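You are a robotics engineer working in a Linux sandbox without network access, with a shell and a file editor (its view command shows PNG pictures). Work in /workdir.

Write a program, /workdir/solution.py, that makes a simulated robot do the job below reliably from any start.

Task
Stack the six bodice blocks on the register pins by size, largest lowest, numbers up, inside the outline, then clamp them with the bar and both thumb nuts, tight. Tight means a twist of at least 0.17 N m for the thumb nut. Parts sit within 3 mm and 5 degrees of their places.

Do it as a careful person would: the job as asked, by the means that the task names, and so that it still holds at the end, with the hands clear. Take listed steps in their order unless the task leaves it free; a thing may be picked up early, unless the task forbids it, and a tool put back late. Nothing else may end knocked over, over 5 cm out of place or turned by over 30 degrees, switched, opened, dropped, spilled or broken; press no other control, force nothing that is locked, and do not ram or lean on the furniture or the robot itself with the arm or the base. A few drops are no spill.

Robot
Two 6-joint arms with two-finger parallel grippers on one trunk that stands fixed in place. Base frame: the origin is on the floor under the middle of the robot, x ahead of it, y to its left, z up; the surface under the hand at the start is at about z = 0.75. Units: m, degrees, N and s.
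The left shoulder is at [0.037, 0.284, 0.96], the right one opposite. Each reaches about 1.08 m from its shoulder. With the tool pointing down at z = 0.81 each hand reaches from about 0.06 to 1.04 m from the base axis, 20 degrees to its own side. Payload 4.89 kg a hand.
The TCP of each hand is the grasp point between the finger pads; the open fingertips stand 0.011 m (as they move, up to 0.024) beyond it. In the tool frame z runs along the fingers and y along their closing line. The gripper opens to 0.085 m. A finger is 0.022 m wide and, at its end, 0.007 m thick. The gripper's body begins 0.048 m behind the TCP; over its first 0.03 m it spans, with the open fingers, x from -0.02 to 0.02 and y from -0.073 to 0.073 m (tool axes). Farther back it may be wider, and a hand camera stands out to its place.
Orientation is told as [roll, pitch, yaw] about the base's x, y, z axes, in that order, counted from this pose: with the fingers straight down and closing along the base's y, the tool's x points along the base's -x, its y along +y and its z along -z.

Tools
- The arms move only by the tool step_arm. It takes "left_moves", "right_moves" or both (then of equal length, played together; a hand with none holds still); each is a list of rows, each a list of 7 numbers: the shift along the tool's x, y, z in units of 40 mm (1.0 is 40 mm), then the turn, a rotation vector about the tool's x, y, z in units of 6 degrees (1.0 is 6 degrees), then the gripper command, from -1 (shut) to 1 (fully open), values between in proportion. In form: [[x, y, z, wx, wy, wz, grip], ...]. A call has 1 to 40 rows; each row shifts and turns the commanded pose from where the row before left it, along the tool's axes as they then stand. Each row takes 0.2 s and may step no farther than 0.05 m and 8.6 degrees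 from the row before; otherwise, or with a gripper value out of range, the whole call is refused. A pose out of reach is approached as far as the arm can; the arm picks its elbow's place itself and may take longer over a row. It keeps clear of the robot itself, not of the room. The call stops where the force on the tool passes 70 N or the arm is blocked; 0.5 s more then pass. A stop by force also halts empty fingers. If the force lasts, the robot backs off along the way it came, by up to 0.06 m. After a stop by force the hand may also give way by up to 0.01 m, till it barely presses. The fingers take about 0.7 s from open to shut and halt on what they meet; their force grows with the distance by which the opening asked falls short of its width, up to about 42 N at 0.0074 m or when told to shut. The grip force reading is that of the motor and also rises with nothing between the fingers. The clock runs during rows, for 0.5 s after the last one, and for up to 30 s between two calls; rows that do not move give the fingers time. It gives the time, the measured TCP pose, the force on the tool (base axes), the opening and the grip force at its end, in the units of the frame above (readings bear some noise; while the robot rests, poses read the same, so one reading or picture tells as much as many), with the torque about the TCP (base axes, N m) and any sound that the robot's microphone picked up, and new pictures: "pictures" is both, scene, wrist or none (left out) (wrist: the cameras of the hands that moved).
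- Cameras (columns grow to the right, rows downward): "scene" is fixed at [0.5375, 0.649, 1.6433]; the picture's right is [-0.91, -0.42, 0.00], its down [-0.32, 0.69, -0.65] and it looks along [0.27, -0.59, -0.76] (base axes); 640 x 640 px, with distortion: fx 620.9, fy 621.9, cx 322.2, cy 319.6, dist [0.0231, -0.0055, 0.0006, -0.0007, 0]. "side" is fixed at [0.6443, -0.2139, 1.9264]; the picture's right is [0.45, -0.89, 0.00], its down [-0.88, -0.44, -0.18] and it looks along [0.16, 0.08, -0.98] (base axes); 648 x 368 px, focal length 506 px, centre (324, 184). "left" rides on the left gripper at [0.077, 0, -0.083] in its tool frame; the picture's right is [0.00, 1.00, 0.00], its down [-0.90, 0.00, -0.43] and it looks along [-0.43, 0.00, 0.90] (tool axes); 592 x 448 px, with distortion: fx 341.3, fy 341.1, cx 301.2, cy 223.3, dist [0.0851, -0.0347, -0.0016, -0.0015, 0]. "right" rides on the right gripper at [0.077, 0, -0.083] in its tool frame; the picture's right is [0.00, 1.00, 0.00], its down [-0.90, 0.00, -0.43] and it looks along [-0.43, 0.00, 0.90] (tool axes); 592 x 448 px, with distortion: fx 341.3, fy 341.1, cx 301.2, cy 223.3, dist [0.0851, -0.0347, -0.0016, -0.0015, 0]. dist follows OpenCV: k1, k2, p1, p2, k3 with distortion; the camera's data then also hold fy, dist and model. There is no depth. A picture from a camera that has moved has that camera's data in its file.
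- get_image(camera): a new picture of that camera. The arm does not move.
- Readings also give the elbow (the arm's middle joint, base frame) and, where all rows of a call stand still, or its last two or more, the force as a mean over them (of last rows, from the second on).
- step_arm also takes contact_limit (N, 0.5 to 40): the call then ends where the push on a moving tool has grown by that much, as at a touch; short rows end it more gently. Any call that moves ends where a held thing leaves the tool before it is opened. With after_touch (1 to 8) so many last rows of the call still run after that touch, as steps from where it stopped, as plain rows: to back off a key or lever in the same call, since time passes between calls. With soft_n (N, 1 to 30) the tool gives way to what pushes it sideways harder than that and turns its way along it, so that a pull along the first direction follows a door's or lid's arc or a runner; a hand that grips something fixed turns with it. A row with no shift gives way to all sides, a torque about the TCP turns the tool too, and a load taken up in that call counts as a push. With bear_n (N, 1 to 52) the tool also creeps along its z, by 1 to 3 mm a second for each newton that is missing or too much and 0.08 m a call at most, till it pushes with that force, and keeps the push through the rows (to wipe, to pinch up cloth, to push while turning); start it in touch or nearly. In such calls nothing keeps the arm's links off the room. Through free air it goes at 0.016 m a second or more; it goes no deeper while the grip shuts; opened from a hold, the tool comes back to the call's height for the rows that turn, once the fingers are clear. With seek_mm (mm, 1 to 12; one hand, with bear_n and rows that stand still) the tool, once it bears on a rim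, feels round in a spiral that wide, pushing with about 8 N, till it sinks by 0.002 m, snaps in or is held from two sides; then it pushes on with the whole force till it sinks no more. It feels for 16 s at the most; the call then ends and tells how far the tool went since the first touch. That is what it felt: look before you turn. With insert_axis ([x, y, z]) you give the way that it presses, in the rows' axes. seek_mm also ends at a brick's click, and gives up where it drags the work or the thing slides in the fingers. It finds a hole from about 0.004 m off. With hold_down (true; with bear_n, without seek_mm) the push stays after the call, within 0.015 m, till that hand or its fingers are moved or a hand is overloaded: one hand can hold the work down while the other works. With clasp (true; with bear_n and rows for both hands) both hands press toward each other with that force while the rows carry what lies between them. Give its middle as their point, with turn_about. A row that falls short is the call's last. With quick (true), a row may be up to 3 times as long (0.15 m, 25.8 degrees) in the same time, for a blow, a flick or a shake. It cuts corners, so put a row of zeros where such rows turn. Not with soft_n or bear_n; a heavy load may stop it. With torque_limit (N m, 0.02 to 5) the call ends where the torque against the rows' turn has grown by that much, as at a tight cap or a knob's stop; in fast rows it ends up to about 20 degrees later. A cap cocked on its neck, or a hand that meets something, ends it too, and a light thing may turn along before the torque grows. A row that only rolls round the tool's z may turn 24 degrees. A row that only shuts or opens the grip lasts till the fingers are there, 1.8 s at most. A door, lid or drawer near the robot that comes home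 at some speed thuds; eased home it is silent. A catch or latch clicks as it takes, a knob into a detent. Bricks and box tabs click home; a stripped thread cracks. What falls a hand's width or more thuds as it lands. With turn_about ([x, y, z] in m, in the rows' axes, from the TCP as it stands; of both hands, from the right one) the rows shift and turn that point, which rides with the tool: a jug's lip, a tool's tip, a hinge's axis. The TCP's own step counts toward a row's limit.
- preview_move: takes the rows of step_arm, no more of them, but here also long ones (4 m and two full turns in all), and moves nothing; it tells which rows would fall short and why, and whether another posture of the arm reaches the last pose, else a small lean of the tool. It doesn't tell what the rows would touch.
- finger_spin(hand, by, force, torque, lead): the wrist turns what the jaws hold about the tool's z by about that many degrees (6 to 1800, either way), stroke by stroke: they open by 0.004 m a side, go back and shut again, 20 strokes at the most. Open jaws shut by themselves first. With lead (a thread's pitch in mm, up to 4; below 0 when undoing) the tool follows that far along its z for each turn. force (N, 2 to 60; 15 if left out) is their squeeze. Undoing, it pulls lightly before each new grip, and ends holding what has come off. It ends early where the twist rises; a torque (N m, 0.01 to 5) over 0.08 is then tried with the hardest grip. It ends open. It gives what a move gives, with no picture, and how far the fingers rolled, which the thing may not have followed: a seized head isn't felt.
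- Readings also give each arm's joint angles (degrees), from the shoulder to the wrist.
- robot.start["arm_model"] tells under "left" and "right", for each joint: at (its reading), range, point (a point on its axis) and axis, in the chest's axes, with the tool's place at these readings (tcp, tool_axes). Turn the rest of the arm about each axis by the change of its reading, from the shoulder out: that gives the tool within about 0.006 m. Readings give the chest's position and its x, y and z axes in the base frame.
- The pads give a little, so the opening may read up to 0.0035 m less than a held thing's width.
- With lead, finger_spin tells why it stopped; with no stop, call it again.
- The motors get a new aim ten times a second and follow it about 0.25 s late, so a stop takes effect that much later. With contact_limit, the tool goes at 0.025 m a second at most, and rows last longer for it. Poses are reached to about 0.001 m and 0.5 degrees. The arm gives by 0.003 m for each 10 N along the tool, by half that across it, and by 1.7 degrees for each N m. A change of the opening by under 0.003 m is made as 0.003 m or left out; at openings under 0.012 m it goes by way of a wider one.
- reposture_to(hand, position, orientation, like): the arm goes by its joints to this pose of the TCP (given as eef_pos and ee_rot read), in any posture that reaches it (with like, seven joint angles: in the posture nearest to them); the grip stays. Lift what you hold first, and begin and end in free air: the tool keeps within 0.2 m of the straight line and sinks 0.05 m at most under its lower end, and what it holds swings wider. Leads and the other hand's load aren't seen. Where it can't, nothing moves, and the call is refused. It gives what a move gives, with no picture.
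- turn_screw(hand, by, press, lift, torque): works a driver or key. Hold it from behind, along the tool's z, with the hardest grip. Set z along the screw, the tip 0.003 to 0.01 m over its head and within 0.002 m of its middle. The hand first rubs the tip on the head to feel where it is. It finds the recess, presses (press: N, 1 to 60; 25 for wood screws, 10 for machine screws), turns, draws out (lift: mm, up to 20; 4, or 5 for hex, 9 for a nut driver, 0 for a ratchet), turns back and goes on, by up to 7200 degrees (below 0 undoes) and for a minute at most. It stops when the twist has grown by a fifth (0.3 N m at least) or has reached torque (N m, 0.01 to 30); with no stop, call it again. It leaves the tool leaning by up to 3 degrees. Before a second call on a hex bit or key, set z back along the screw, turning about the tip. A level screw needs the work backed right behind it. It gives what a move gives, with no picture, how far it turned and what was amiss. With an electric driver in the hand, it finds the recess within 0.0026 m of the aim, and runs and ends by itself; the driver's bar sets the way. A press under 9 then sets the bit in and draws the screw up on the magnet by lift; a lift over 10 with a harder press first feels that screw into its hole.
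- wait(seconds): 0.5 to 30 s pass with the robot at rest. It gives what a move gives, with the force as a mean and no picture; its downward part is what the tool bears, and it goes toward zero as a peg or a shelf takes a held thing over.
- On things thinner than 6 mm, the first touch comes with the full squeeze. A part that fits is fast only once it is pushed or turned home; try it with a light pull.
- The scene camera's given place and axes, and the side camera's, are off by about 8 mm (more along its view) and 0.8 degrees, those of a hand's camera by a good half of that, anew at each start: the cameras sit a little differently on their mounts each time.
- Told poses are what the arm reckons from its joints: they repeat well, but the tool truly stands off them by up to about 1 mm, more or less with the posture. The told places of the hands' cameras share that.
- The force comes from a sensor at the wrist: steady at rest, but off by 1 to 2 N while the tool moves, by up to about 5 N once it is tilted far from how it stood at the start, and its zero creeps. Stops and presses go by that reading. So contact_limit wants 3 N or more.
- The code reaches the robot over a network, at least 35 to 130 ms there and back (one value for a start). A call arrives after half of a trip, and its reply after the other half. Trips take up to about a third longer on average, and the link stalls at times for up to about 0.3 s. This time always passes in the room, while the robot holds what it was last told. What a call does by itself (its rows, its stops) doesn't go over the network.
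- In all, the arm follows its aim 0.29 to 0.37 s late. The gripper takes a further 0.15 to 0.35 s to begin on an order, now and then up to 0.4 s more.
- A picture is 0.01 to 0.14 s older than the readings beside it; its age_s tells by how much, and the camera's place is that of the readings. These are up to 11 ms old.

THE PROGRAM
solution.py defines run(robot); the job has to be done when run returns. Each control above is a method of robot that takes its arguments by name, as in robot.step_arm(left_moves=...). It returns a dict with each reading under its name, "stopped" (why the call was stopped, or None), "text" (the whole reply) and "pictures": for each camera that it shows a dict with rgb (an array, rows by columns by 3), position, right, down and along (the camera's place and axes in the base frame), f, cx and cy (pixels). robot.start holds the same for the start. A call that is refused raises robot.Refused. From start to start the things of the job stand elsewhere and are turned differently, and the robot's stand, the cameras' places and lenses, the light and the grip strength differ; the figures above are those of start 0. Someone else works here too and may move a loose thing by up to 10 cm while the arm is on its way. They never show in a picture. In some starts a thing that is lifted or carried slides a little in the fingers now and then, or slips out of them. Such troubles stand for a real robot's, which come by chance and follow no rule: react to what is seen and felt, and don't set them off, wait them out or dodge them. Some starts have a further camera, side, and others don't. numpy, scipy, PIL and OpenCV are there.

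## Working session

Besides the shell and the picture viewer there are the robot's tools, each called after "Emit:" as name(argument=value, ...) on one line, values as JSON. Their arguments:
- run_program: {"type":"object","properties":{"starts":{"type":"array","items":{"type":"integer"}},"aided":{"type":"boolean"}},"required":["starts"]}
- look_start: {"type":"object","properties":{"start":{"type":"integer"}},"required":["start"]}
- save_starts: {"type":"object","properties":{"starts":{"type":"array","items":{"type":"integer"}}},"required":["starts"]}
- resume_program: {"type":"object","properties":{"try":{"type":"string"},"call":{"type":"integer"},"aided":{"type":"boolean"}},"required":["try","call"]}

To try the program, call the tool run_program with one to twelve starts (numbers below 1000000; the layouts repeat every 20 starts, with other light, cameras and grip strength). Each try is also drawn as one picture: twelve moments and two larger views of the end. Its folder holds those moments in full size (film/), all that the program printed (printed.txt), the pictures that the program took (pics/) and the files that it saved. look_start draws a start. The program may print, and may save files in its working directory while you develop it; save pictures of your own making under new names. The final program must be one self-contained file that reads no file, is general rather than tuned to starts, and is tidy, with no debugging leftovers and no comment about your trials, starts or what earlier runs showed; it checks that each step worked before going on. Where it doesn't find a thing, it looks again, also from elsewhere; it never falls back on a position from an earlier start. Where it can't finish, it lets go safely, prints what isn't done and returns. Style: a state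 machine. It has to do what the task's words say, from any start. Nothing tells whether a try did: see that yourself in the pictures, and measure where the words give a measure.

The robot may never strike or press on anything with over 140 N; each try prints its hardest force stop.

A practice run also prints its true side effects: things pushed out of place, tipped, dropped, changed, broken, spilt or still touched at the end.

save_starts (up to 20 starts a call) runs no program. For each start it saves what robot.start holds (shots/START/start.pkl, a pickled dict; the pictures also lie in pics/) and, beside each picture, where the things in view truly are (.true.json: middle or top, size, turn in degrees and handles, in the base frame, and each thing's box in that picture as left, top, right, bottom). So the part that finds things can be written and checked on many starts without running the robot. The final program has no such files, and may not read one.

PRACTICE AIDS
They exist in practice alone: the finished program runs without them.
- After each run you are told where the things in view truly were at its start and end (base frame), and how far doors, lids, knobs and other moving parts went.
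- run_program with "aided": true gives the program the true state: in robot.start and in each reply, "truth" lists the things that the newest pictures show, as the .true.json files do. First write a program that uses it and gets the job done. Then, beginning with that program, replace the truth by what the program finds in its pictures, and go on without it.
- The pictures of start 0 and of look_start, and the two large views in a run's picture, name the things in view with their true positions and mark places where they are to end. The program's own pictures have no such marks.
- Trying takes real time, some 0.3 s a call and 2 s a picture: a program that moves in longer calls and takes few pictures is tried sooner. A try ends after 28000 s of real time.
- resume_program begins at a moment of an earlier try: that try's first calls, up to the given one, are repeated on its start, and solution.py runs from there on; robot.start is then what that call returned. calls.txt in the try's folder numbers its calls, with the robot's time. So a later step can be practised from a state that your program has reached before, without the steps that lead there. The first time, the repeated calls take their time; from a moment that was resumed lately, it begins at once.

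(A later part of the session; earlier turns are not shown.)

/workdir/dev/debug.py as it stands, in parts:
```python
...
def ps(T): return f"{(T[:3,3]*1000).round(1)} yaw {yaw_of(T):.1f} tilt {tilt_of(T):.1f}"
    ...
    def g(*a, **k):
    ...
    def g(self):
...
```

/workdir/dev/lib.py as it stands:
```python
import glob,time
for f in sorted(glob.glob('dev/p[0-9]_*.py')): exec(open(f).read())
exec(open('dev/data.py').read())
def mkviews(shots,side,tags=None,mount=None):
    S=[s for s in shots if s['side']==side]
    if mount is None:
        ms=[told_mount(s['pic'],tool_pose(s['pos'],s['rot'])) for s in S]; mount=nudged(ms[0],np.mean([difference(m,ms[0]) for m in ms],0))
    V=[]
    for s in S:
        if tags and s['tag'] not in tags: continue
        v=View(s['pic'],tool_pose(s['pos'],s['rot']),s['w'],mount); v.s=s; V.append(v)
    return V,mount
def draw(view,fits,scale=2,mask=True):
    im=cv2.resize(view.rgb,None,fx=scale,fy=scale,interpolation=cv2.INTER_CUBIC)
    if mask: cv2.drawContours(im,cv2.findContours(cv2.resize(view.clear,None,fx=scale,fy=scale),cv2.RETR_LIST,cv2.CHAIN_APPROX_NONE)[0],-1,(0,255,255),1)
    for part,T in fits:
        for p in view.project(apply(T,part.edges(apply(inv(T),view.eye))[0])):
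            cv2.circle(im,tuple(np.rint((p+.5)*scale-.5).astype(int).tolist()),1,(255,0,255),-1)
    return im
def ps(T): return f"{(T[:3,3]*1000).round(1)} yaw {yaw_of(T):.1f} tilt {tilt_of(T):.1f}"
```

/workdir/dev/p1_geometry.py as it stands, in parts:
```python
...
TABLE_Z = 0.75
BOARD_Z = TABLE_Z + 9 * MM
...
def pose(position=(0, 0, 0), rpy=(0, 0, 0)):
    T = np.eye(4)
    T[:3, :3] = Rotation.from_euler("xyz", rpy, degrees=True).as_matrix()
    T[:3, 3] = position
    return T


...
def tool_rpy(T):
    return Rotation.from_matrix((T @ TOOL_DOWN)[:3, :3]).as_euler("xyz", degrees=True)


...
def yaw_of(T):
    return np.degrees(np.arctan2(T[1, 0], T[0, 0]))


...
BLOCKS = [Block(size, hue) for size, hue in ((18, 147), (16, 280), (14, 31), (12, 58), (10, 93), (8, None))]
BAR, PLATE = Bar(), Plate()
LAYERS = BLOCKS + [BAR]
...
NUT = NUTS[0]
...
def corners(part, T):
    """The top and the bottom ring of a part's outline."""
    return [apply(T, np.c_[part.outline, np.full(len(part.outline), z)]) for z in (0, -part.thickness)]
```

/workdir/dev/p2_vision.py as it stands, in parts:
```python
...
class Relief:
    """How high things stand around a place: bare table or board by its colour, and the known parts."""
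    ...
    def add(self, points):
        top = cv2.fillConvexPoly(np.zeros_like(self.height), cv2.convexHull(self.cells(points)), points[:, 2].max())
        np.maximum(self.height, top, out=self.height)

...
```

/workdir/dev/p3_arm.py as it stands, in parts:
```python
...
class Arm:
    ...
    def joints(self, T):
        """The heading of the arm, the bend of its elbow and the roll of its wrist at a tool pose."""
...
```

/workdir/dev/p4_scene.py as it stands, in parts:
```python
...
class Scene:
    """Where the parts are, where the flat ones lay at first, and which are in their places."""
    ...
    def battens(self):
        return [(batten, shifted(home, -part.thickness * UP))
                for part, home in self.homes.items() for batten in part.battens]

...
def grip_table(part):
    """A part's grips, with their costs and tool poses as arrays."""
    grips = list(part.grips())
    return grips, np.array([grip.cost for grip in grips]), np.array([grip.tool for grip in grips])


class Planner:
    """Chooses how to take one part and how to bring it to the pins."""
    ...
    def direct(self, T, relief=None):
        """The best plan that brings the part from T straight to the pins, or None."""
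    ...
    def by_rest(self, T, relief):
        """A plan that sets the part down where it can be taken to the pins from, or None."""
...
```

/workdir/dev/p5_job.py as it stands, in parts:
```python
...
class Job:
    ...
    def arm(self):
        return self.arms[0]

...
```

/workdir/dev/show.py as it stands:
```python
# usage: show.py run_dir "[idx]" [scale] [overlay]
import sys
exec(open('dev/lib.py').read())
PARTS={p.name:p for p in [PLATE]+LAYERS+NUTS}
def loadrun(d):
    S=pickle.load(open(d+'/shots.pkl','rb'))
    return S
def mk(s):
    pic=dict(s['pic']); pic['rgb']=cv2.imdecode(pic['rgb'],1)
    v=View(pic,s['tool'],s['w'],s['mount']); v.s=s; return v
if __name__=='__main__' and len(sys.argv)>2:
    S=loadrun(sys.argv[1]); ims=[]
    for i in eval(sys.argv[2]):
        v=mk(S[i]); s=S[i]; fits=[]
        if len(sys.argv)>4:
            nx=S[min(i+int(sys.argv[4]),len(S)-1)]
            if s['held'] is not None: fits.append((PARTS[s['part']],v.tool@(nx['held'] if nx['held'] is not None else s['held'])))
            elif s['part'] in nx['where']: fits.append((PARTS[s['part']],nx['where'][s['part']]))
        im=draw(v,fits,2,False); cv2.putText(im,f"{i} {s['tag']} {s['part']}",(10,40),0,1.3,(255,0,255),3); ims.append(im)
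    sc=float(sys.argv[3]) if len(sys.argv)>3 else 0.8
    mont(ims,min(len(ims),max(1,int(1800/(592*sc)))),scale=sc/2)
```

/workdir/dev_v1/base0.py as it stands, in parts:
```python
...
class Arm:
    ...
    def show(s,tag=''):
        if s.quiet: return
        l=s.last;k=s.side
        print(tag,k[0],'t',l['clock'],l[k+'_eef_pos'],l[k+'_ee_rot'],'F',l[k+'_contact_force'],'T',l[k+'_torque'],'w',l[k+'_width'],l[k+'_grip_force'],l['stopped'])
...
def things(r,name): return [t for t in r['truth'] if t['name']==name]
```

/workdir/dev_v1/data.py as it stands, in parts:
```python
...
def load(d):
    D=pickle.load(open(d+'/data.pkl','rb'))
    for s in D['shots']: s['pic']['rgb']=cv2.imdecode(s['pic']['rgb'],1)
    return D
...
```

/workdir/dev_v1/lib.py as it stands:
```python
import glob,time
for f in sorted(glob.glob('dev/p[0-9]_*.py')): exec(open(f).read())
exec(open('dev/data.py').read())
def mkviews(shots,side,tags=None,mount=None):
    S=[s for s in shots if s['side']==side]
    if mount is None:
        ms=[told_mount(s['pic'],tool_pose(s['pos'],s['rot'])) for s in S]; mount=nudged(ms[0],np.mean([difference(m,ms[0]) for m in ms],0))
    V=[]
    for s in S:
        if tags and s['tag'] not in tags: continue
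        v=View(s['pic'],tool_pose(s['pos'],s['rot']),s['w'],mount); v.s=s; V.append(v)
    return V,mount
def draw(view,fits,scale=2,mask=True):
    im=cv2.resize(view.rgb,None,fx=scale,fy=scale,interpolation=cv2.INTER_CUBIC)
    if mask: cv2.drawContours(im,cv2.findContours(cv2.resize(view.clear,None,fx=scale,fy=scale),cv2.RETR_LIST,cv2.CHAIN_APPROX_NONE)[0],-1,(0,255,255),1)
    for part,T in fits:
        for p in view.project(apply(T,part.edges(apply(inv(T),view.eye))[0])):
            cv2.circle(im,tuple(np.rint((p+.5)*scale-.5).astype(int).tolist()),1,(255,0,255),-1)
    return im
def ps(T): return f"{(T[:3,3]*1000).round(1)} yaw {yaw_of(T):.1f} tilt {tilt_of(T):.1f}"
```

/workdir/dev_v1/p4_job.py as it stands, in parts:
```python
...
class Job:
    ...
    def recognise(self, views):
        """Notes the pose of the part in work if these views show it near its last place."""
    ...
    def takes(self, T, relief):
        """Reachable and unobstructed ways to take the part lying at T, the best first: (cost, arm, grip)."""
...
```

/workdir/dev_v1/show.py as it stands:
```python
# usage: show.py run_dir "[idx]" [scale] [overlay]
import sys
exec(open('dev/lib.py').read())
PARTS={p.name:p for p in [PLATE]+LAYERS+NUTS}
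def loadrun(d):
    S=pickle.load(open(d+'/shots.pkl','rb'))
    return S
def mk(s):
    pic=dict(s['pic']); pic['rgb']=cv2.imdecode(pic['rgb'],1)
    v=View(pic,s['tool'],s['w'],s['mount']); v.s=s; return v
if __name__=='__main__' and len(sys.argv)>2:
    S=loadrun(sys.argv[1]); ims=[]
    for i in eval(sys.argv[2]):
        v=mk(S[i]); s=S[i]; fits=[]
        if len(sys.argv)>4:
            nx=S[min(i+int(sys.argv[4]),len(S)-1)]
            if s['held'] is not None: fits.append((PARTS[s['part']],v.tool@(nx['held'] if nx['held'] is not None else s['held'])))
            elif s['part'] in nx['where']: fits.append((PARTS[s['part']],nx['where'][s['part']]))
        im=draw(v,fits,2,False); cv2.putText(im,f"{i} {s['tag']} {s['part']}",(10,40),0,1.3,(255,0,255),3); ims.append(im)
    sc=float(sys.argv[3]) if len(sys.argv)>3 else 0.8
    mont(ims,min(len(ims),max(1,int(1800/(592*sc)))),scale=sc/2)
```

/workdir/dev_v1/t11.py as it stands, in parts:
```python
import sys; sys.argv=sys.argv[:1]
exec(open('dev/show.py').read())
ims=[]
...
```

```bash
cd /workdir && cat >> dev/show.py <<'EOF'
class FArm(Arm):
    def __init__(self,side):
        self.side=side; self.sign=1 if side=='left' else -1
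        st=pickle.load(open('shots/0/start.pkl','rb')); self.root=np.add(st["chest position"], st["arm_model"][side]["point"][0])
def scene_at(S,i):
    sc=Scene(); sc.where={PARTS[n]:T for n,T in S[i]['where'].items()}; sc.placed=[PARTS[n] for n in S[i]['placed']]
    first=next(s for s in S if s['tag']=='find')
    sc.homes={PARTS[n]:pose([*T[:2,3],PARTS[n].usual_z],(0,0,yaw_of(T))) for n,T in first['where'].items() if PARTS[n] in LAYERS}
    return sc
def replan(run,idx,T=None):
    S=loadrun(run); sc=scene_at(S,idx[0]); part=PARTS[S[idx[0]]['part']]; V=[mk(S[i]) for i in idx]
    t=time.time(); ok=sc.recognise(part,V); print(run,part.name,ok,ps(sc.where[part]),'%.1fs'%(time.time()-t))
    if T is not None: sc.where[part]=T
    T=sc.where[part]; t=time.time()
    ground = np.clip(np.vstack(corners(part, T))[:, 2].min(), TABLE_Z, BOARD_Z)
    relief = Relief(T[:3, 3], sc.things(part) + sc.battens(), V, ground, [(part, T)])
    P=Planner(sc,part,[FArm('left'),FArm('right')]); p=P.direct(T,relief) or P.by_rest(T,relief)
    print('  plan %.1fs'%(time.time()-t), p and (p.arm.side,'cost %.0f'%p.grip.cost,'grip',tool_rpy(p.grip.tool).round(),(p.grip.tool[:3,3]*1000).round(1),'tool',tool_rpy(T@p.grip.tool).round(),p.rest is not None and ps(p.rest)))
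    return sc,P,p,V,relief
EOF
cat > dev/t12.py <<'EOF'
import sys; sys.argv=sys.argv[:1]
exec(open('dev/show.py').read())
for p in (BLOCKS[0],BAR,NUT):
    t=time.time(); print(p.name,len(grip_table(p)[0]),time.time()-t)
replan('runs/016_start101',[84,85])
replan('runs/016_start114',[48,49])
replan('runs/016_start114',[62,63])
replan('runs/016_start103',[89,90,91,92])
sc,P,p,V,rel=replan('runs/016_start119',[115,116,117,118])
print(P.direct(p.rest))
replan('runs/016_start119',[109,110,111,112])
replan('runs/016_start101',[84,85],pose((0.74,0.42,0.767),(0,90,30))@pose(-BAR.middle))
EOF
python3 dev/t12.py
```

```text
block 18 2830 0.07463693618774414
clamp bar 1802 0.04271960258483887
first thumb nut 22464 0.11863994598388672
runs/016_start101 clamp bar True [768.3 384.8 775.3] yaw 4.4 tilt 1.6 0.0s
  plan 0.1s ('left', 'cost 0', 'grip', array([ 0.,  0., 90.]), array([ 0.,  0., 13.]), 'tool', array([-2.,  0., 94.]), False)
runs/016_start114 block 14 True [780.3 384.1 769.9] yaw -80.1 tilt 10.8 0.4s
  plan 0.7s ('left', 'cost 20', 'grip', array([ 0., -4., 90.]), array([ 8.7, 15. , 15.7]), 'tool', array([-11.,  -2.,  10.]), '[785.7 359.3 773. ] yaw -71.2 tilt 0.0')
runs/016_start114 block 14 True [780.6 384.1 769.9] yaw -80.0 tilt 10.7 0.0s
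  plan 0.7s ('left', 'cost 20', 'grip', array([ 0., -4., 90.]), array([ 8.7, 15. , 15.7]), 'tool', array([-11.,  -2.,  10.]), '[785.7 359.3 773. ] yaw -71.2 tilt 0.0')
runs/016_start103 first thumb nut True [578.9 -60.2 765.3] yaw 179.7 tilt 45.9 1.4s
  plan 0.1s ('left', 'cost 11', 'grip', array([  0., -22.,   0.]), array([-6.7,  0. , 11.5]), 'tool', array([ -0.,  23., 180.]), False)
runs/016_start119 second thumb nut True [617.6 -92.5 759.5] yaw 180.0 tilt 177.6 1.5s
  plan 2.3s ('right', 'cost 86', 'grip', array([180., -52., 180.]), array([-12.7,   0. , -24.6]), 'tool', array([ 4., 52.,  3.]), '[731.5 -91.9 771. ] yaw 45.0 tilt 90.0')
Plan(arm=<__main__.FArm object at 0x7f6d9adfce50>, grip=Grip(cost=np.float64(36.0), tool=array([[-0.6830127 ,  0.25881905,  0.6830127 , -0.01304554],
       [ 0.1830127 ,  0.96592583, -0.1830127 ,  0.00349554],
       [-0.70710678,  0.        , -0.70710678,  0.00875574],
       [ 0.        ,  0.        ,  0.        ,  1.        ]]), width=np.float64(0.024)), rest=None)
runs/016_start119 second thumb nut True [621.9 -57.2 773.2] yaw -150.2 tilt 2.1 1.4s
  plan 0.1s ('left', 'cost 3', 'grip', array([  0.,   0., 120.]), array([ 0. ,  0. , 12.9]), 'tool', array([  2.,   1., -30.]), False)
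runs/016_start101 clamp bar True [768.3 384.8 775.3] yaw 4.4 tilt 1.6 0.0s
  plan 0.1s None
```

```bash
cd /workdir && cat > dev/t12.py <<'EOF'
import sys; sys.argv=sys.argv[:1]
exec(open('dev/show.py').read())
for pos,yaw in (((0.74,0.42),30),((0.72,0.47),0),((0.72,0.47),90),((0.72,0.47),140)):
    T=pose((*pos,0.767),(0,90,yaw))@pose(-BAR.middle)
    sc,P,p,V,rel=replan('runs/016_start101',[84,85],T)
    print([(round(c),tool_rpy(T@g.tool).round().tolist(),P.arms[0].joints(T@g.tool).round().tolist()) for c,g in P.takes(T,rel)][:3])
EOF
python3 dev/t12.py
```

```text
runs/016_start101 clamp bar True [768.3 384.8 775.3] yaw 4.4 tilt 1.6 0.0s
  plan 0.2s None
[(52, [0.0, 0.0, 30.0], [11.0, 92.0, 19.0]), (52, [0.0, 0.0, -150.0], [11.0, 92.0, -161.0]), (60, [0.0, 15.0, 30.0], [13.0, 78.0, 16.0])]
runs/016_start101 clamp bar True [768.3 384.8 775.3] yaw 4.4 tilt 1.6 0.0s
  plan 0.1s ('left', 'cost 64', 'grip', array([  0., -45.,   0.]), array([-12.5,   0. ,   8.5]), 'tool', array([ 0., 45.,  0.]), False)
[(52, [0.0, 0.0, 0.0], [16.0, 95.0, -16.0]), (52, [0.0, 0.0, 180.0], [16.0, 95.0, 164.0]), (60, [0.0, 15.0, 0.0], [15.0, 81.0, -14.0])]
runs/016_start101 clamp bar True [768.3 384.8 775.3] yaw 4.4 tilt 1.6 0.0s
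  plan 0.1s ('left', 'cost 64', 'grip', array([  0., -45.,   0.]), array([-12.5,   0. ,   8.5]), 'tool', array([ 0., 45., 90.]), False)
[(52, [0.0, 0.0, 90.0], [16.0, 95.0, 74.0]), (52, [0.0, 0.0, -90.0], [16.0, 95.0, -106.0]), (60, [0.0, 15.0, 90.0], [21.0, 93.0, 68.0])]
runs/016_start101 clamp bar True [768.3 384.8 775.3] yaw 4.4 tilt 1.6 0.0s
  plan 0.1s ('left', 'cost 64', 'grip', array([  0., -45.,   0.]), array([-12.5,   0. ,   8.5]), 'tool', array([ -0.,  45., 140.]), False)
[(52, [0.0, 0.0, 140.0], [16.0, 95.0, 124.0]), (52, [0.0, 0.0, -40.0], [16.0, 95.0, -56.0]), (60, [0.0, 15.0, 140.0], [21.0, 104.0, 120.0])]
```

Emit:
run_program(starts=[101,103,106,114,119,116,117,118])

```text
start 101: the program ran to its end; ended at 1097 s after 362 calls; force stops 0; side effects: none; picture: runs/019_start101/film.png
truly, at the start (base frame, m): register plate middle [0.829, 0.19, 0.785], turned -98.0 degrees; bodice block middle [0.872, 0.431, 0.77], turned -89.0 degrees; bodice block middle [0.829, 0.05, 0.77], turned -92.0 degrees; bodice block middle [0.878, 0.343, 0.77], turned -85.0 degrees; bodice block middle [0.827, -0.134, 0.77], turned -91.0 degrees; bodice block middle [0.861, 0.527, 0.77], turned -84.0 degrees; bodice block middle [0.826, -0.038, 0.77], turned -87.0 degrees; clamp bar middle [0.768, 0.384, 0.771], turned 4.0 degrees; thumb nut middle [0.707, 0.095, 0.766], turned 170.0 degrees; thumb nut middle [0.678, -0.025, 0.762], turned -92.0 degrees; top rail middle [0.738, -0.325, 0.772], turned -90.0 degrees; binding reel middle [0.841, -0.296, 0.786], turned 0.0 degrees; binding reel middle [0.841, -0.242, 0.786], turned 0.0 degrees; binding reel middle [0.841, -0.35, 0.786], turned 0.0 degrees; reel parts board middle [0.798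, -0.35, 0.758], turned -90.0 degrees; end knob middle [0.738, -0.468, 0.769], turned -90.0 degrees
truly, at the end (base frame, m): register plate middle [0.829, 0.191, 0.785], turned -98.0 degrees; bodice block middle [0.836, 0.189, 0.769], turned -98.0 degrees; bodice block middle [0.837, 0.191, 0.775], turned -98.0 degrees; bodice block middle [0.835, 0.191, 0.781], turned -97.0 degrees; bodice block middle [0.835, 0.191, 0.787], turned -98.0 degrees; bodice block middle [0.835, 0.193, 0.793], turned -98.0 degrees; bodice block middle [0.834, 0.193, 0.799], turned -98.0 degrees; clamp bar middle [0.827, 0.201, 0.806], turned -98.0 degrees; thumb nut middle [0.801, 0.205, 0.817], turned 169.0 degrees; thumb nut middle [0.79, 0.02, 0.766], turned 145.0 degrees; end knob middle [0.738, -0.468, 0.769], turned -90.0 degrees; top rail middle [0.738, -0.325, 0.772], turned -90.0 degrees
set_down: the left arm did not get there: stopped in row 5 (left hand): the held thing left the tool; the commanded pose is now the measured one
find: there is no way to take the second thumb nut
find: there is no way to take the second thumb nut
find: there is no way to take the second thumb nut
find: there is no way to take the second thumb nut
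find: there is no way to take the second thumb nut
find: there is no way to take the second thumb nut
find: there is no way to take the second thumb nut
find: there is no way to take the second thumb nut
find: there is no way to take the second thumb nut
find: there is no way to take the second thumb nut
find: there is no way to take the second thumb nut
Not done: the second thumb nut is not in place; the second thumb nut is not tight

start 103: the program ran to its end; ended at 1382 s after 412 calls; force stops 0; side effects: none; picture: runs/019_start103/film.png
truly, at the start (base frame, m): register plate middle [0.725, 0.135, 0.785], turned -89.0 degrees; bodice block middle [0.723, 0.368, 0.77], turned -94.0 degrees; bodice block middle [0.729, 0.0, 0.77], turned -92.0 degrees; bodice block middle [0.721, 0.28, 0.77], turned -90.0 degrees; bodice block middle [0.727, -0.184, 0.77], turned -91.0 degrees; bodice block middle [0.721, 0.465, 0.77], turned -89.0 degrees; bodice block middle [0.726, -0.088, 0.77], turned -87.0 degrees; clamp bar middle [0.615, 0.331, 0.771], turned -1.0 degrees; thumb nut middle [0.618, 0.018, 0.766], turned 165.0 degrees; thumb nut middle [0.584, -0.06, 0.76], turned -51.0 degrees; top rail middle [0.638, -0.375, 0.772], turned -90.0 degrees; nut parts board middle [0.698, -0.092, 0.758], turned -90.0 degrees; binding reel middle [0.741, -0.292, 0.786], turned 0.0 degrees; binding reel middle [0.741, -0.346, 0.786], turned 0.0 degrees; reel parts board middle [0.698, -0.4, 0.758], turned -90.0 degrees; binding reel middle [0.741, -0.4, 0.786], turned 0.0 degrees
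truly, at the end (base frame, m): register plate middle [0.725, 0.135, 0.785], turned -89.0 degrees; bodice block middle [0.733, 0.135, 0.769], turned -89.0 degrees; bodice block middle [0.733, 0.136, 0.775], turned -88.0 degrees; bodice block middle [0.732, 0.136, 0.781], turned -88.0 degrees; bodice block middle [0.732, 0.136, 0.787], turned -89.0 degrees; bodice block middle [0.731, 0.138, 0.793], turned -89.0 degrees; bodice block middle [0.731, 0.138, 0.799], turned -89.0 degrees; clamp bar middle [0.722, 0.144, 0.806], turned -89.0 degrees; thumb nut middle [0.749, 0.145, 0.817], turned 175.0 degrees; thumb nut middle [0.695, 0.144, 0.817], turned 113.0 degrees; end knob middle [0.638, -0.518, 0.769], turned -90.0 degrees; top rail middle [0.638, -0.375, 0.772], turned -90.0 degrees; binding reel middle [0.741, -0.508, 0.786], turned 0.0 degrees; binding reel middle [0.741, -0.454, 0.786], turned 0.0 degrees; reel parts board middle [0.698, -0.4, 0.758], turned -90.0 degrees; binding reel middle [0.741, -0.4, 0.786], turned 0.0 degrees
Done: the stack is clamped and both nuts are tight.

start 106: the program ran to its end; ended at 1558 s after 442 calls; force stops 0; side effects: none; picture: runs/019_start106/film.png
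truly, at the start (base frame, m): register plate middle [0.815, 0.093, 0.785], turned -92.0 degrees; bodice block middle [0.909, 0.329, 0.77], turned -92.0 degrees; bodice block middle [0.829, -0.05, 0.77], turned -92.0 degrees; bodice block middle [0.91, 0.241, 0.77], turned -88.0 degrees; bodice block middle [0.827, -0.234, 0.77], turned -91.0 degrees; bodice block middle [0.905, 0.426, 0.77], turned -87.0 degrees; bodice block middle [0.826, -0.138, 0.77], turned -87.0 degrees; clamp bar middle [0.803, 0.289, 0.771], turned 1.0 degrees; thumb nut middle [0.702, 0.006, 0.761], turned -158.0 degrees; thumb nut middle [0.723, -0.188, 0.766], turned 124.0 degrees; top rail middle [0.738, -0.425, 0.772], turned -90.0 degrees; binding reel middle [0.841, -0.342, 0.786], turned 0.0 degrees; binding reel middle [0.841, -0.396, 0.786], turned 0.0 degrees; reel parts board middle [0.798, -0.45, 0.758], turned -90.0 degrees; binding reel middle [0.841, -0.45, 0.786], turned 0.0 degrees; nut parts board middle [0.798, -0.142, 0.758], turned -90.0 degrees
truly, at the end (base frame, m): register plate middle [0.815, 0.093, 0.785], turned -93.0 degrees; bodice block middle [0.823, 0.093, 0.769], turned -92.0 degrees; bodice block middle [0.823, 0.093, 0.775], turned -93.0 degrees; bodice block middle [0.822, 0.094, 0.781], turned -92.0 degrees; bodice block middle [0.821, 0.094, 0.787], turned -93.0 degrees; bodice block middle [0.821, 0.096, 0.793], turned -92.0 degrees; bodice block middle [0.82, 0.096, 0.799], turned -93.0 degrees; clamp bar middle [0.813, 0.103, 0.806], turned -93.0 degrees; thumb nut middle [0.786, 0.104, 0.817], turned 147.0 degrees; thumb nut middle [0.84, 0.102, 0.817], turned -144.0 degrees; top rail middle [0.738, -0.425, 0.772], turned -90.0 degrees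; end knob middle [0.738, -0.568, 0.769], turned -90.0 degrees; reel parts board middle [0.798, -0.45, 0.758], turned -90.0 degrees
pick: the right arm did not get there: stopped in row 4 (right hand): the held thing left the tool; the commanded pose is now the measured one
pick: the left arm did not get there: stopped in row 2 (left hand): the held thing left the tool; the commanded pose is now the measured one
Done: the stack is clamped and both nuts are tight.

start 114: the program ran to its end; ended at 1038 s after 421 calls; force stops 0; side effects: none; picture: runs/019_start114/film.png
truly, at the start (base frame, m): register plate middle [0.908, 0.192, 0.785], turned 87.0 degrees; bodice block middle [0.798, 0.443, 0.77], turned -93.0 degrees; bodice block middle [0.779, 0.05, 0.77], turned -92.0 degrees; bodice block middle [0.797, 0.354, 0.77], turned -89.0 degrees; bodice block middle [0.777, -0.134, 0.77], turned -91.0 degrees; bodice block middle [0.796, 0.539, 0.77], turned -88.0 degrees; bodice block middle [0.776, -0.038, 0.77], turned -87.0 degrees; clamp bar middle [0.691, 0.404, 0.771], turned 0.0 degrees; thumb nut middle [0.672, 0.043, 0.766], turned -90.0 degrees; thumb nut middle [0.62, 0.041, 0.757], turned -86.0 degrees; top rail middle [0.688, -0.325, 0.772], turned -90.0 degrees; binding reel middle [0.791, -0.242, 0.786], turned 0.0 degrees; binding reel middle [0.791, -0.296, 0.786], turned 0.0 degrees; binding reel middle [0.791, -0.35, 0.786], turned 0.0 degrees; reel parts board middle [0.748, -0.35, 0.758], turned -90.0 degrees; end knob middle [0.688, -0.468, 0.769], turned -90.0 degrees
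truly, at the end (base frame, m): register plate middle [0.908, 0.192, 0.785], turned 87.0 degrees; bodice block middle [0.9, 0.192, 0.769], turned 87.0 degrees; bodice block middle [0.901, 0.191, 0.775], turned 87.0 degrees; bodice block middle [0.901, 0.191, 0.781], turned 87.0 degrees; bodice block middle [0.902, 0.19, 0.787], turned 87.0 degrees; bodice block middle [0.903, 0.19, 0.793], turned 87.0 degrees; bodice block middle [0.904, 0.189, 0.799], turned 87.0 degrees; clamp bar middle [0.911, 0.181, 0.806], turned -93.0 degrees; thumb nut middle [0.778, 0.005, 0.766], turned 112.0 degrees; thumb nut middle [0.62, 0.041, 0.757], turned -86.0 degrees; end knob middle [0.688, -0.468, 0.769], turned -90.0 degrees; top rail middle [0.688, -0.325, 0.772], turned -90.0 degrees; binding reel middle [0.791, -0.458, 0.786], turned 0.0 degrees; bar parts board middle [0.766, 0.444, 0.758], turned -90.0 degrees; binding reel middle [0.791, -0.404, 0.786], turned 0.0 degrees; reel parts board middle [0.748, -0.35, 0.758], turned -90.0 degrees
pick: the left arm did not get there: stopped in row 4 (left hand): the held thing left the tool; the commanded pose is now the measured one
insert: the left arm did not get there: it fell short
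align: the left arm did not get there: stopped in row 7 (left hand): the force on the tool changed by as much as was asked; the commanded pose now lies on the row's line, as far along as the tool got
Not done: the first thumb nut is not in place; the second thumb nut is not in place; the first thumb nut is not tight; the second thumb nut is not tight

start 119: the program ran to its end; ended at 1481 s after 445 calls; force stops 0; side effects: none; picture: runs/019_start119/film.png
truly, at the start (base frame, m): register plate middle [0.735, 0.089, 0.785], turned -93.0 degrees; bodice block middle [0.775, 0.33, 0.77], turned -97.0 degrees; bodice block middle [0.729, -0.05, 0.77], turned -92.0 degrees; bodice block middle [0.768, 0.242, 0.77], turned -93.0 degrees; bodice block middle [0.727, -0.234, 0.77], turned -91.0 degrees; bodice block middle [0.779, 0.426, 0.77], turned -92.0 degrees; bodice block middle [0.726, -0.138, 0.77], turned -87.0 degrees; clamp bar middle [0.665, 0.299, 0.771], turned -4.0 degrees; thumb nut middle [0.622, -0.057, 0.766], turned -90.0 degrees; thumb nut middle [0.578, -0.201, 0.762], turned 95.0 degrees; binding reel middle [0.741, -0.342, 0.786], turned 0.0 degrees; bar parts board middle [0.743, 0.333, 0.758], turned -94.0 degrees; binding reel middle [0.741, -0.396, 0.786], turned 0.0 degrees; top rail middle [0.638, -0.425, 0.772], turned -90.0 degrees; binding reel middle [0.741, -0.45, 0.786], turned 0.0 degrees; nut parts board middle [0.698, -0.142, 0.758], turned -90.0 degrees
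truly, at the end (base frame, m): register plate middle [0.736, 0.089, 0.785], turned -93.0 degrees; bodice block middle [0.743, 0.088, 0.769], turned -93.0 degrees; bodice block middle [0.743, 0.089, 0.775], turned -93.0 degrees; bodice block middle [0.742, 0.089, 0.781], turned -94.0 degrees; bodice block middle [0.741, 0.09, 0.787], turned -94.0 degrees; bodice block middle [0.741, 0.091, 0.793], turned -94.0 degrees; bodice block middle [0.741, 0.092, 0.799], turned -94.0 degrees; clamp bar middle [0.733, 0.098, 0.806], turned -93.0 degrees; thumb nut middle [0.76, 0.097, 0.817], turned -60.0 degrees; thumb nut middle [0.706, 0.1, 0.817], turned 6.0 degrees; top rail middle [0.638, -0.425, 0.772], turned -90.0 degrees; end knob middle [0.638, -0.568, 0.769], turned -90.0 degrees; binding reel middle [0.741, -0.504, 0.786], turned 0.0 degrees; reel parts board middle [0.698, -0.45, 0.758], turned -90.0 degrees; binding reel middle [0.741, -0.45, 0.786], turned 0.0 degrees; binding reel middle [0.741, -0.558, 0.786], turned 0.0 degrees
Done: the stack is clamped and both nuts are tight.

start 116: the program ran to its end; ended at 1280 s after 493 calls; force stops 0; side effects: none; picture: runs/019_start116/film.png
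truly, at the start (base frame, m): register plate middle [0.833, 0.248, 0.785], turned -92.0 degrees; bodice block middle [0.803, 0.481, 0.77], turned -93.0 degrees; bodice block middle [0.829, 0.1, 0.77], turned -92.0 degrees; bodice block middle [0.803, 0.392, 0.77], turned -89.0 degrees; bodice block middle [0.827, -0.084, 0.77], turned -91.0 degrees; bodice block middle [0.8, 0.577, 0.77], turned -88.0 degrees; bodice block middle [0.826, 0.012, 0.77], turned -87.0 degrees; clamp bar middle [0.696, 0.441, 0.771], turned 0.0 degrees; thumb nut middle [0.707, 0.156, 0.761], turned 160.0 degrees; thumb nut middle [0.679, -0.028, 0.757], turned -99.0 degrees; top rail middle [0.738, -0.275, 0.772], turned -90.0 degrees; bar parts board middle [0.771, 0.482, 0.758], turned -90.0 degrees; binding reel middle [0.841, -0.192, 0.786], turned 0.0 degrees; binding reel middle [0.841, -0.246, 0.786], turned 0.0 degrees; nut parts board middle [0.798, 0.008, 0.758], turned -90.0 degrees; binding reel middle [0.841, -0.3, 0.786], turned 0.0 degrees
truly, at the end (base frame, m): register plate middle [0.833, 0.248, 0.785], turned -92.0 degrees; bodice block middle [0.84, 0.248, 0.769], turned -92.0 degrees; bodice block middle [0.84, 0.249, 0.775], turned -92.0 degrees; bodice block middle [0.839, 0.25, 0.781], turned -92.0 degrees; bodice block middle [0.839, 0.251, 0.787], turned -92.0 degrees; bodice block middle [0.839, 0.251, 0.793], turned -92.0 degrees; bodice block middle [0.838, 0.252, 0.799], turned -92.0 degrees; clamp bar middle [0.83, 0.259, 0.806], turned -91.0 degrees; thumb nut middle [0.803, 0.259, 0.817], turned 63.0 degrees; thumb nut middle [0.827, -0.036, 0.766], turned 140.0 degrees; end knob middle [0.738, -0.418, 0.769], turned -90.0 degrees; bar parts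 board middle [0.771, 0.482, 0.758], turned -90.0 degrees; top rail middle [0.738, -0.275, 0.772], turned -90.0 degrees
Not done: the second thumb nut is not in place; the second thumb nut is not tight

start 117: the program ran to its end; ended at 1414 s after 463 calls; force stops 0; side effects: none; picture: runs/019_start117/film.png
truly, at the start (base frame, m): register plate middle [0.677, 0.185, 0.785], turned -92.0 degrees; bodice block middle [0.689, 0.435, 0.77], turned -93.0 degrees; bodice block middle [0.679, 0.05, 0.77], turned -92.0 degrees; bodice block middle [0.687, 0.347, 0.77], turned -89.0 degrees; bodice block middle [0.677, -0.134, 0.77], turned -91.0 degrees; bodice block middle [0.686, 0.532, 0.77], turned -88.0 degrees; bodice block middle [0.676, -0.038, 0.77], turned -87.0 degrees; clamp bar middle [0.581, 0.397, 0.771], turned 0.0 degrees; thumb nut middle [0.559, 0.25, 0.757], turned -127.0 degrees; thumb nut middle [0.533, -0.024, 0.759], turned -57.0 degrees; binding reel middle [0.691, -0.242, 0.786], turned 0.0 degrees; binding reel middle [0.691, -0.296, 0.786], turned 0.0 degrees; binding reel middle [0.691, -0.35, 0.786], turned 0.0 degrees; top rail middle [0.588, -0.325, 0.772], turned -90.0 degrees; reel parts board middle [0.648, -0.35, 0.758], turned -90.0 degrees; binding reel middle [0.691, -0.404, 0.786], turned 0.0 degrees
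truly, at the end (base frame, m): register plate middle [0.677, 0.185, 0.785], turned -92.0 degrees; bodice block middle [0.685, 0.185, 0.769], turned -92.0 degrees; bodice block middle [0.684, 0.186, 0.775], turned -92.0 degrees; bodice block middle [0.683, 0.186, 0.781], turned -92.0 degrees; bodice block middle [0.682, 0.187, 0.787], turned -92.0 degrees; bodice block middle [0.682, 0.187, 0.793], turned -92.0 degrees; bodice block middle [0.682, 0.188, 0.799], turned -92.0 degrees; clamp bar middle [0.674, 0.196, 0.806], turned -92.0 degrees; thumb nut middle [0.647, 0.196, 0.817], turned -140.0 degrees; thumb nut middle [0.701, 0.194, 0.817], turned 136.0 degrees; end knob middle [0.588, -0.468, 0.769], turned -90.0 degrees; binding reel middle [0.691, -0.458, 0.786], turned 0.0 degrees; top rail middle [0.588, -0.325, 0.772], turned -90.0 degrees; bar parts board middle [0.657, 0.437, 0.758], turned -90.0 degrees; binding reel middle [0.691, -0.404, 0.786], turned 0.0 degrees; binding reel middle [0.691, -0.35, 0.786], turned 0.0 degrees
set_down: the left arm did not get there: stopped in row 9 (left hand): the held thing left the tool; the commanded pose is now the measured one
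Done: the stack is clamped and both nuts are tight.

start 118: the program ran to its end; ended at 899 s after 416 calls; force stops 0; side effects: none; picture: runs/019_start118/film.png
truly, at the start (base frame, m): register plate middle [0.79, 0.14, 0.785], turned -90.0 degrees; bodice block middle [0.797, 0.367, 0.77], turned -96.0 degrees; bodice block middle [0.779, 0.0, 0.77], turned -92.0 degrees; bodice block middle [0.791, 0.279, 0.77], turned -92.0 degrees; bodice block middle [0.777, -0.184, 0.77], turned -91.0 degrees; bodice block middle [0.799, 0.463, 0.77], turned -91.0 degrees; bodice block middle [0.776, -0.088, 0.77], turned -87.0 degrees; clamp bar middle [0.688, 0.334, 0.771], turned -3.0 degrees; thumb nut middle [0.641, 0.174, 0.757], turned -34.0 degrees; thumb nut middle [0.623, -0.094, 0.757], turned 66.0 degrees; top rail middle [0.688, -0.375, 0.772], turned -90.0 degrees; bar parts board middle [0.765, 0.37, 0.758], turned -93.0 degrees; binding reel middle [0.791, -0.292, 0.786], turned 0.0 degrees; binding reel middle [0.791, -0.346, 0.786], turned 0.0 degrees; binding reel middle [0.791, -0.4, 0.786], turned 0.0 degrees; reel parts board middle [0.748, -0.4, 0.758], turned -90.0 degrees
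truly, at the end (base frame, m): register plate middle [0.79, 0.14, 0.785], turned -90.0 degrees; bodice block middle [0.798, 0.14, 0.769], turned -90.0 degrees; bodice block middle [0.797, 0.141, 0.775], turned -89.0 degrees; bodice block middle [0.797, 0.141, 0.781], turned -90.0 degrees; bodice block middle [0.796, 0.142, 0.787], turned -90.0 degrees; bodice block middle [0.796, 0.143, 0.793], turned -90.0 degrees; bodice block middle [0.796, 0.144, 0.799], turned -90.0 degrees; clamp bar middle [0.787, 0.149, 0.806], turned -90.0 degrees; thumb nut middle [0.641, 0.174, 0.757], turned -34.0 degrees; thumb nut middle [0.777, -0.136, 0.766], turned -26.0 degrees; end knob middle [0.688, -0.518, 0.769], turned -90.0 degrees; top rail middle [0.688, -0.375, 0.772], turned -90.0 degrees; binding reel middle [0.791, -0.508, 0.786], turned 0.0 degrees; binding reel middle [0.791, -0.454, 0.786], turned 0.0 degrees; reel parts board middle [0.748, -0.4, 0.758], turned -90.0 degrees; binding reel middle [0.791, -0.4, 0.786], turned 0.0 degrees
Not done: the first thumb nut is not in place; the second thumb nut is not in place; the first thumb nut is not tight; the second thumb nut is not tight
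```

```bash
cd /workdir && rm -rf runs/019*/pics; awk '/FIND first thumb/{f=1} f' runs/019_start118/log.txt | grep -v "register plate" | head -36 | cut -c1-200; echo; grep -h -o " g [0-9.]* 10" runs/019*/log.txt | uniq | awk '$2>5{printf "%s ", $2}'
```

```text
FIND first thumb nut #230 t488
    fit_nut first thumb nut [96, 97, 98, 99] sup 0.84 h 0.93 w 0.79 vis 1.00 [622.2 -94.5 764.5] yaw -149.9 tilt 2.4 d [0. 0. 0. 0. 0. 0.]
    plan left rpy [  1.  -2. -15.] grip [  0.   0. 135.] [ 0.   0.  12.9] joints [-33.  75.  18.] rest False cpu 1.8
PICK first thumb nut #236 t510
    fit first thumb nut [100, 101] sup 0.85 h 0.87 w 0.84 vis 1.00 [622.9 -94.8 765.2] yaw -150.9 tilt 2.3 d [ 0.7 -0.2  0.7 -0.3  0.1 -1. ]
    #244 l t530 to [622.4 -94.8 778.1] el 75 err [ 0.4 -0.8  0.  -0.2 -0.1 -0.2] F [0.1, -0.2, 0.9] w 0.0381 g 0.1 5 
ALIGN first thumb nut #247 t535
    best_fit first thumb nut [103] sup 0.93 h 0.99 w 0.93 vis 0.62 [797.9 211.8 872. ] yaw -150.5 tilt 2.1 d [-0.6 -0.3  0.2 -0.2  2.1 -0. ]
    best_fit first thumb nut [104] sup 0.98 h 0.98 w 0.98 vis 0.62 [761.4 149.  840. ] yaw -150.1 tilt 0.4 d [-0.1  0.   0.1 -0.2  0.5 -0. ]
INSERT first thumb nut #251 t543
    #252 l t544 to [761.2 148.8 850.1] el 76 err [-0.2 -0.1  0.3  0.2  0.1 -0. ] F [0.1, -0.6, 0.7] w 0.0236 g 41.8  
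    #253 l t547 to [761.2 148.8 841.1] el 77 err [-0.9 -0.2  2.8  0.1  0.3 -0. ] F [-5.9, -0.7, 7.9] w 0.0236 g 41.5 10 
    #254 l t548 to [761.2 148.8 852.1] el 76 err [ 0.6  0.8 -0.2  0.2  0.1 -0. ] F [-0.3, -0.8, 0.1] w 0.0236 g 42.4  
ALIGN first thumb nut #254 t548
    best_fit first thumb nut [106] sup 0.93 h 1.00 w 0.93 vis 0.62 [798.4 212.  872.4] yaw -150.1 tilt 2.9 d [-0.1  0.1  0.1  0.1 -0.  -0. ]
    best_fit first thumb nut [107] sup 0.96 h 0.99 w 0.96 vis 0.62 [761.1 150.  839. ] yaw -150.4 tilt 0.7 d [-0.  -0.  -0.  -0.5  0.4  0. ]
INSERT first thumb nut #260 t558
    #261 l t559 to [761.1 148.7 850.1] el 77 err [-1.   0.1  0.1 -0.2 -0.2  0.2] F [0.0, -0.6, 0.6] w 0.0236 g 41.8  
    #262 l t560 to [761.1 148.7 849.1] el 77 err [-0.  -0.3 -0.  -0.2 -0.2  0.2] F [-0.1, -0.4, 0.2] w 0.0236 g 42.4  
    #263 l t562 to [761.1 148.7 841.1] el 77 err [-0.4 -0.3  6.2 -0.2 -0.2  0.2] F [-0.3, -0.5, 1.7] w 0.0236 g 42.3 10 row 9 (left hand): the force on the tool changed by as much as w
    #264 l t563 to [761.1 148.7 852.1] el 77 err [ 0.8  0.1 -0.5  0.1  0.3 -0.3] F [0.2, -0.7, 0.4] w 0.0236 g 42.0  
ALIGN first thumb nut #264 t563
SET_DOWN first thumb nut #264 t563
    #269 l t578 to [ 774.9 -135.7  773.5] el 23 err [-0.1 -0.4 13.7  0.2  0.2 -0.3] F [-0.1, 0.0, 1.7] w 0.0236 g 41.3 4 row 15 (left hand): the force on the tool changed by as much as 
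    #271 l t581 to [ 775.5 -135.6  802.2] el 20 err [ 0.   0.3  0.5 -0.1 -0.   0. ] F [0.0, -0.3, 1.0] w 0.0384 g 0.1  
FIND first thumb nut #273 t584
    fit_nut first thumb nut [108, 109, 110, 111] sup 0.88 h 0.95 w 0.84 vis 1.00 [ 774.5 -136.1  773.2] yaw 29.9 tilt 1.1 d [0. 0. 0. 0. 0. 0.]
    plan right rpy [ 1. -8. 15.] grip [  0.  -8. -15.] [-2.2  0.6 12.7] joints [11. 81.  4.] rest False cpu 1.9
PICK first thumb nut #279 t608
    fit first thumb nut [112, 113] sup 0.88 h 0.97 w 0.86 vis 1.00 [ 774.4 -136.   773.1] yaw 30.5 tilt 0.6 d [-0.1  0.1 -0.1 -0.2  0.6  0.6]
    #285 r t624 to [ 772.1 -136.8  785.8] el 80 err [-0.  -0.1 -0.3  0.1  0.1 -0.1] F [0.5, 0.6, 0.1] w 0.0381 g 0.0 5 
ALIGN first thumb nut #288 t628
    best_fit first thumb nut [115] sup 0.94 h 0.97 w 0.94 vis 0.63 [716.1 194.8 874. ] yaw 45.2 tilt 8.7 d [-0.9 -0.6  1.3 -0.7  1.   0. ]
    best_fit first thumb nut [116] sup 0.92 h 0.99 w 0.92 vis 0.63 [759.7 149.3 840. ] yaw 44.9 tilt 0.4 d [-0.4 -0.2  0.4 -0.3 -0.4  0. ]
INSERT first thumb nut #292 t636
    #293 r t637 to [758.8 148.8 848.2] el 42 err [ 0.2  0.1  0.4  0.1 -0.4  0. ] F [0.2, 0.8, -0.6] w 0.0236 g 41.9  

38.0 38.8 38.5 38.6 23.0 22.5 22.8 23.0 23.1 22.4 21.6 21.4 22.1 22.2 21.8 41.9 42.2 42.3 38.7 38.6 39.3 38.9 38.3 38.4 39.7 38.1 39.2 38.7 38.4 35.6 36.1 35.8 36.0 35.4 35.8 36.0 35.7 41.5 42.3 42.2 42.0 42.4 41.7 41.5 26.7 27.2 27.2 26.9 27.0 26.9 26.7 
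```

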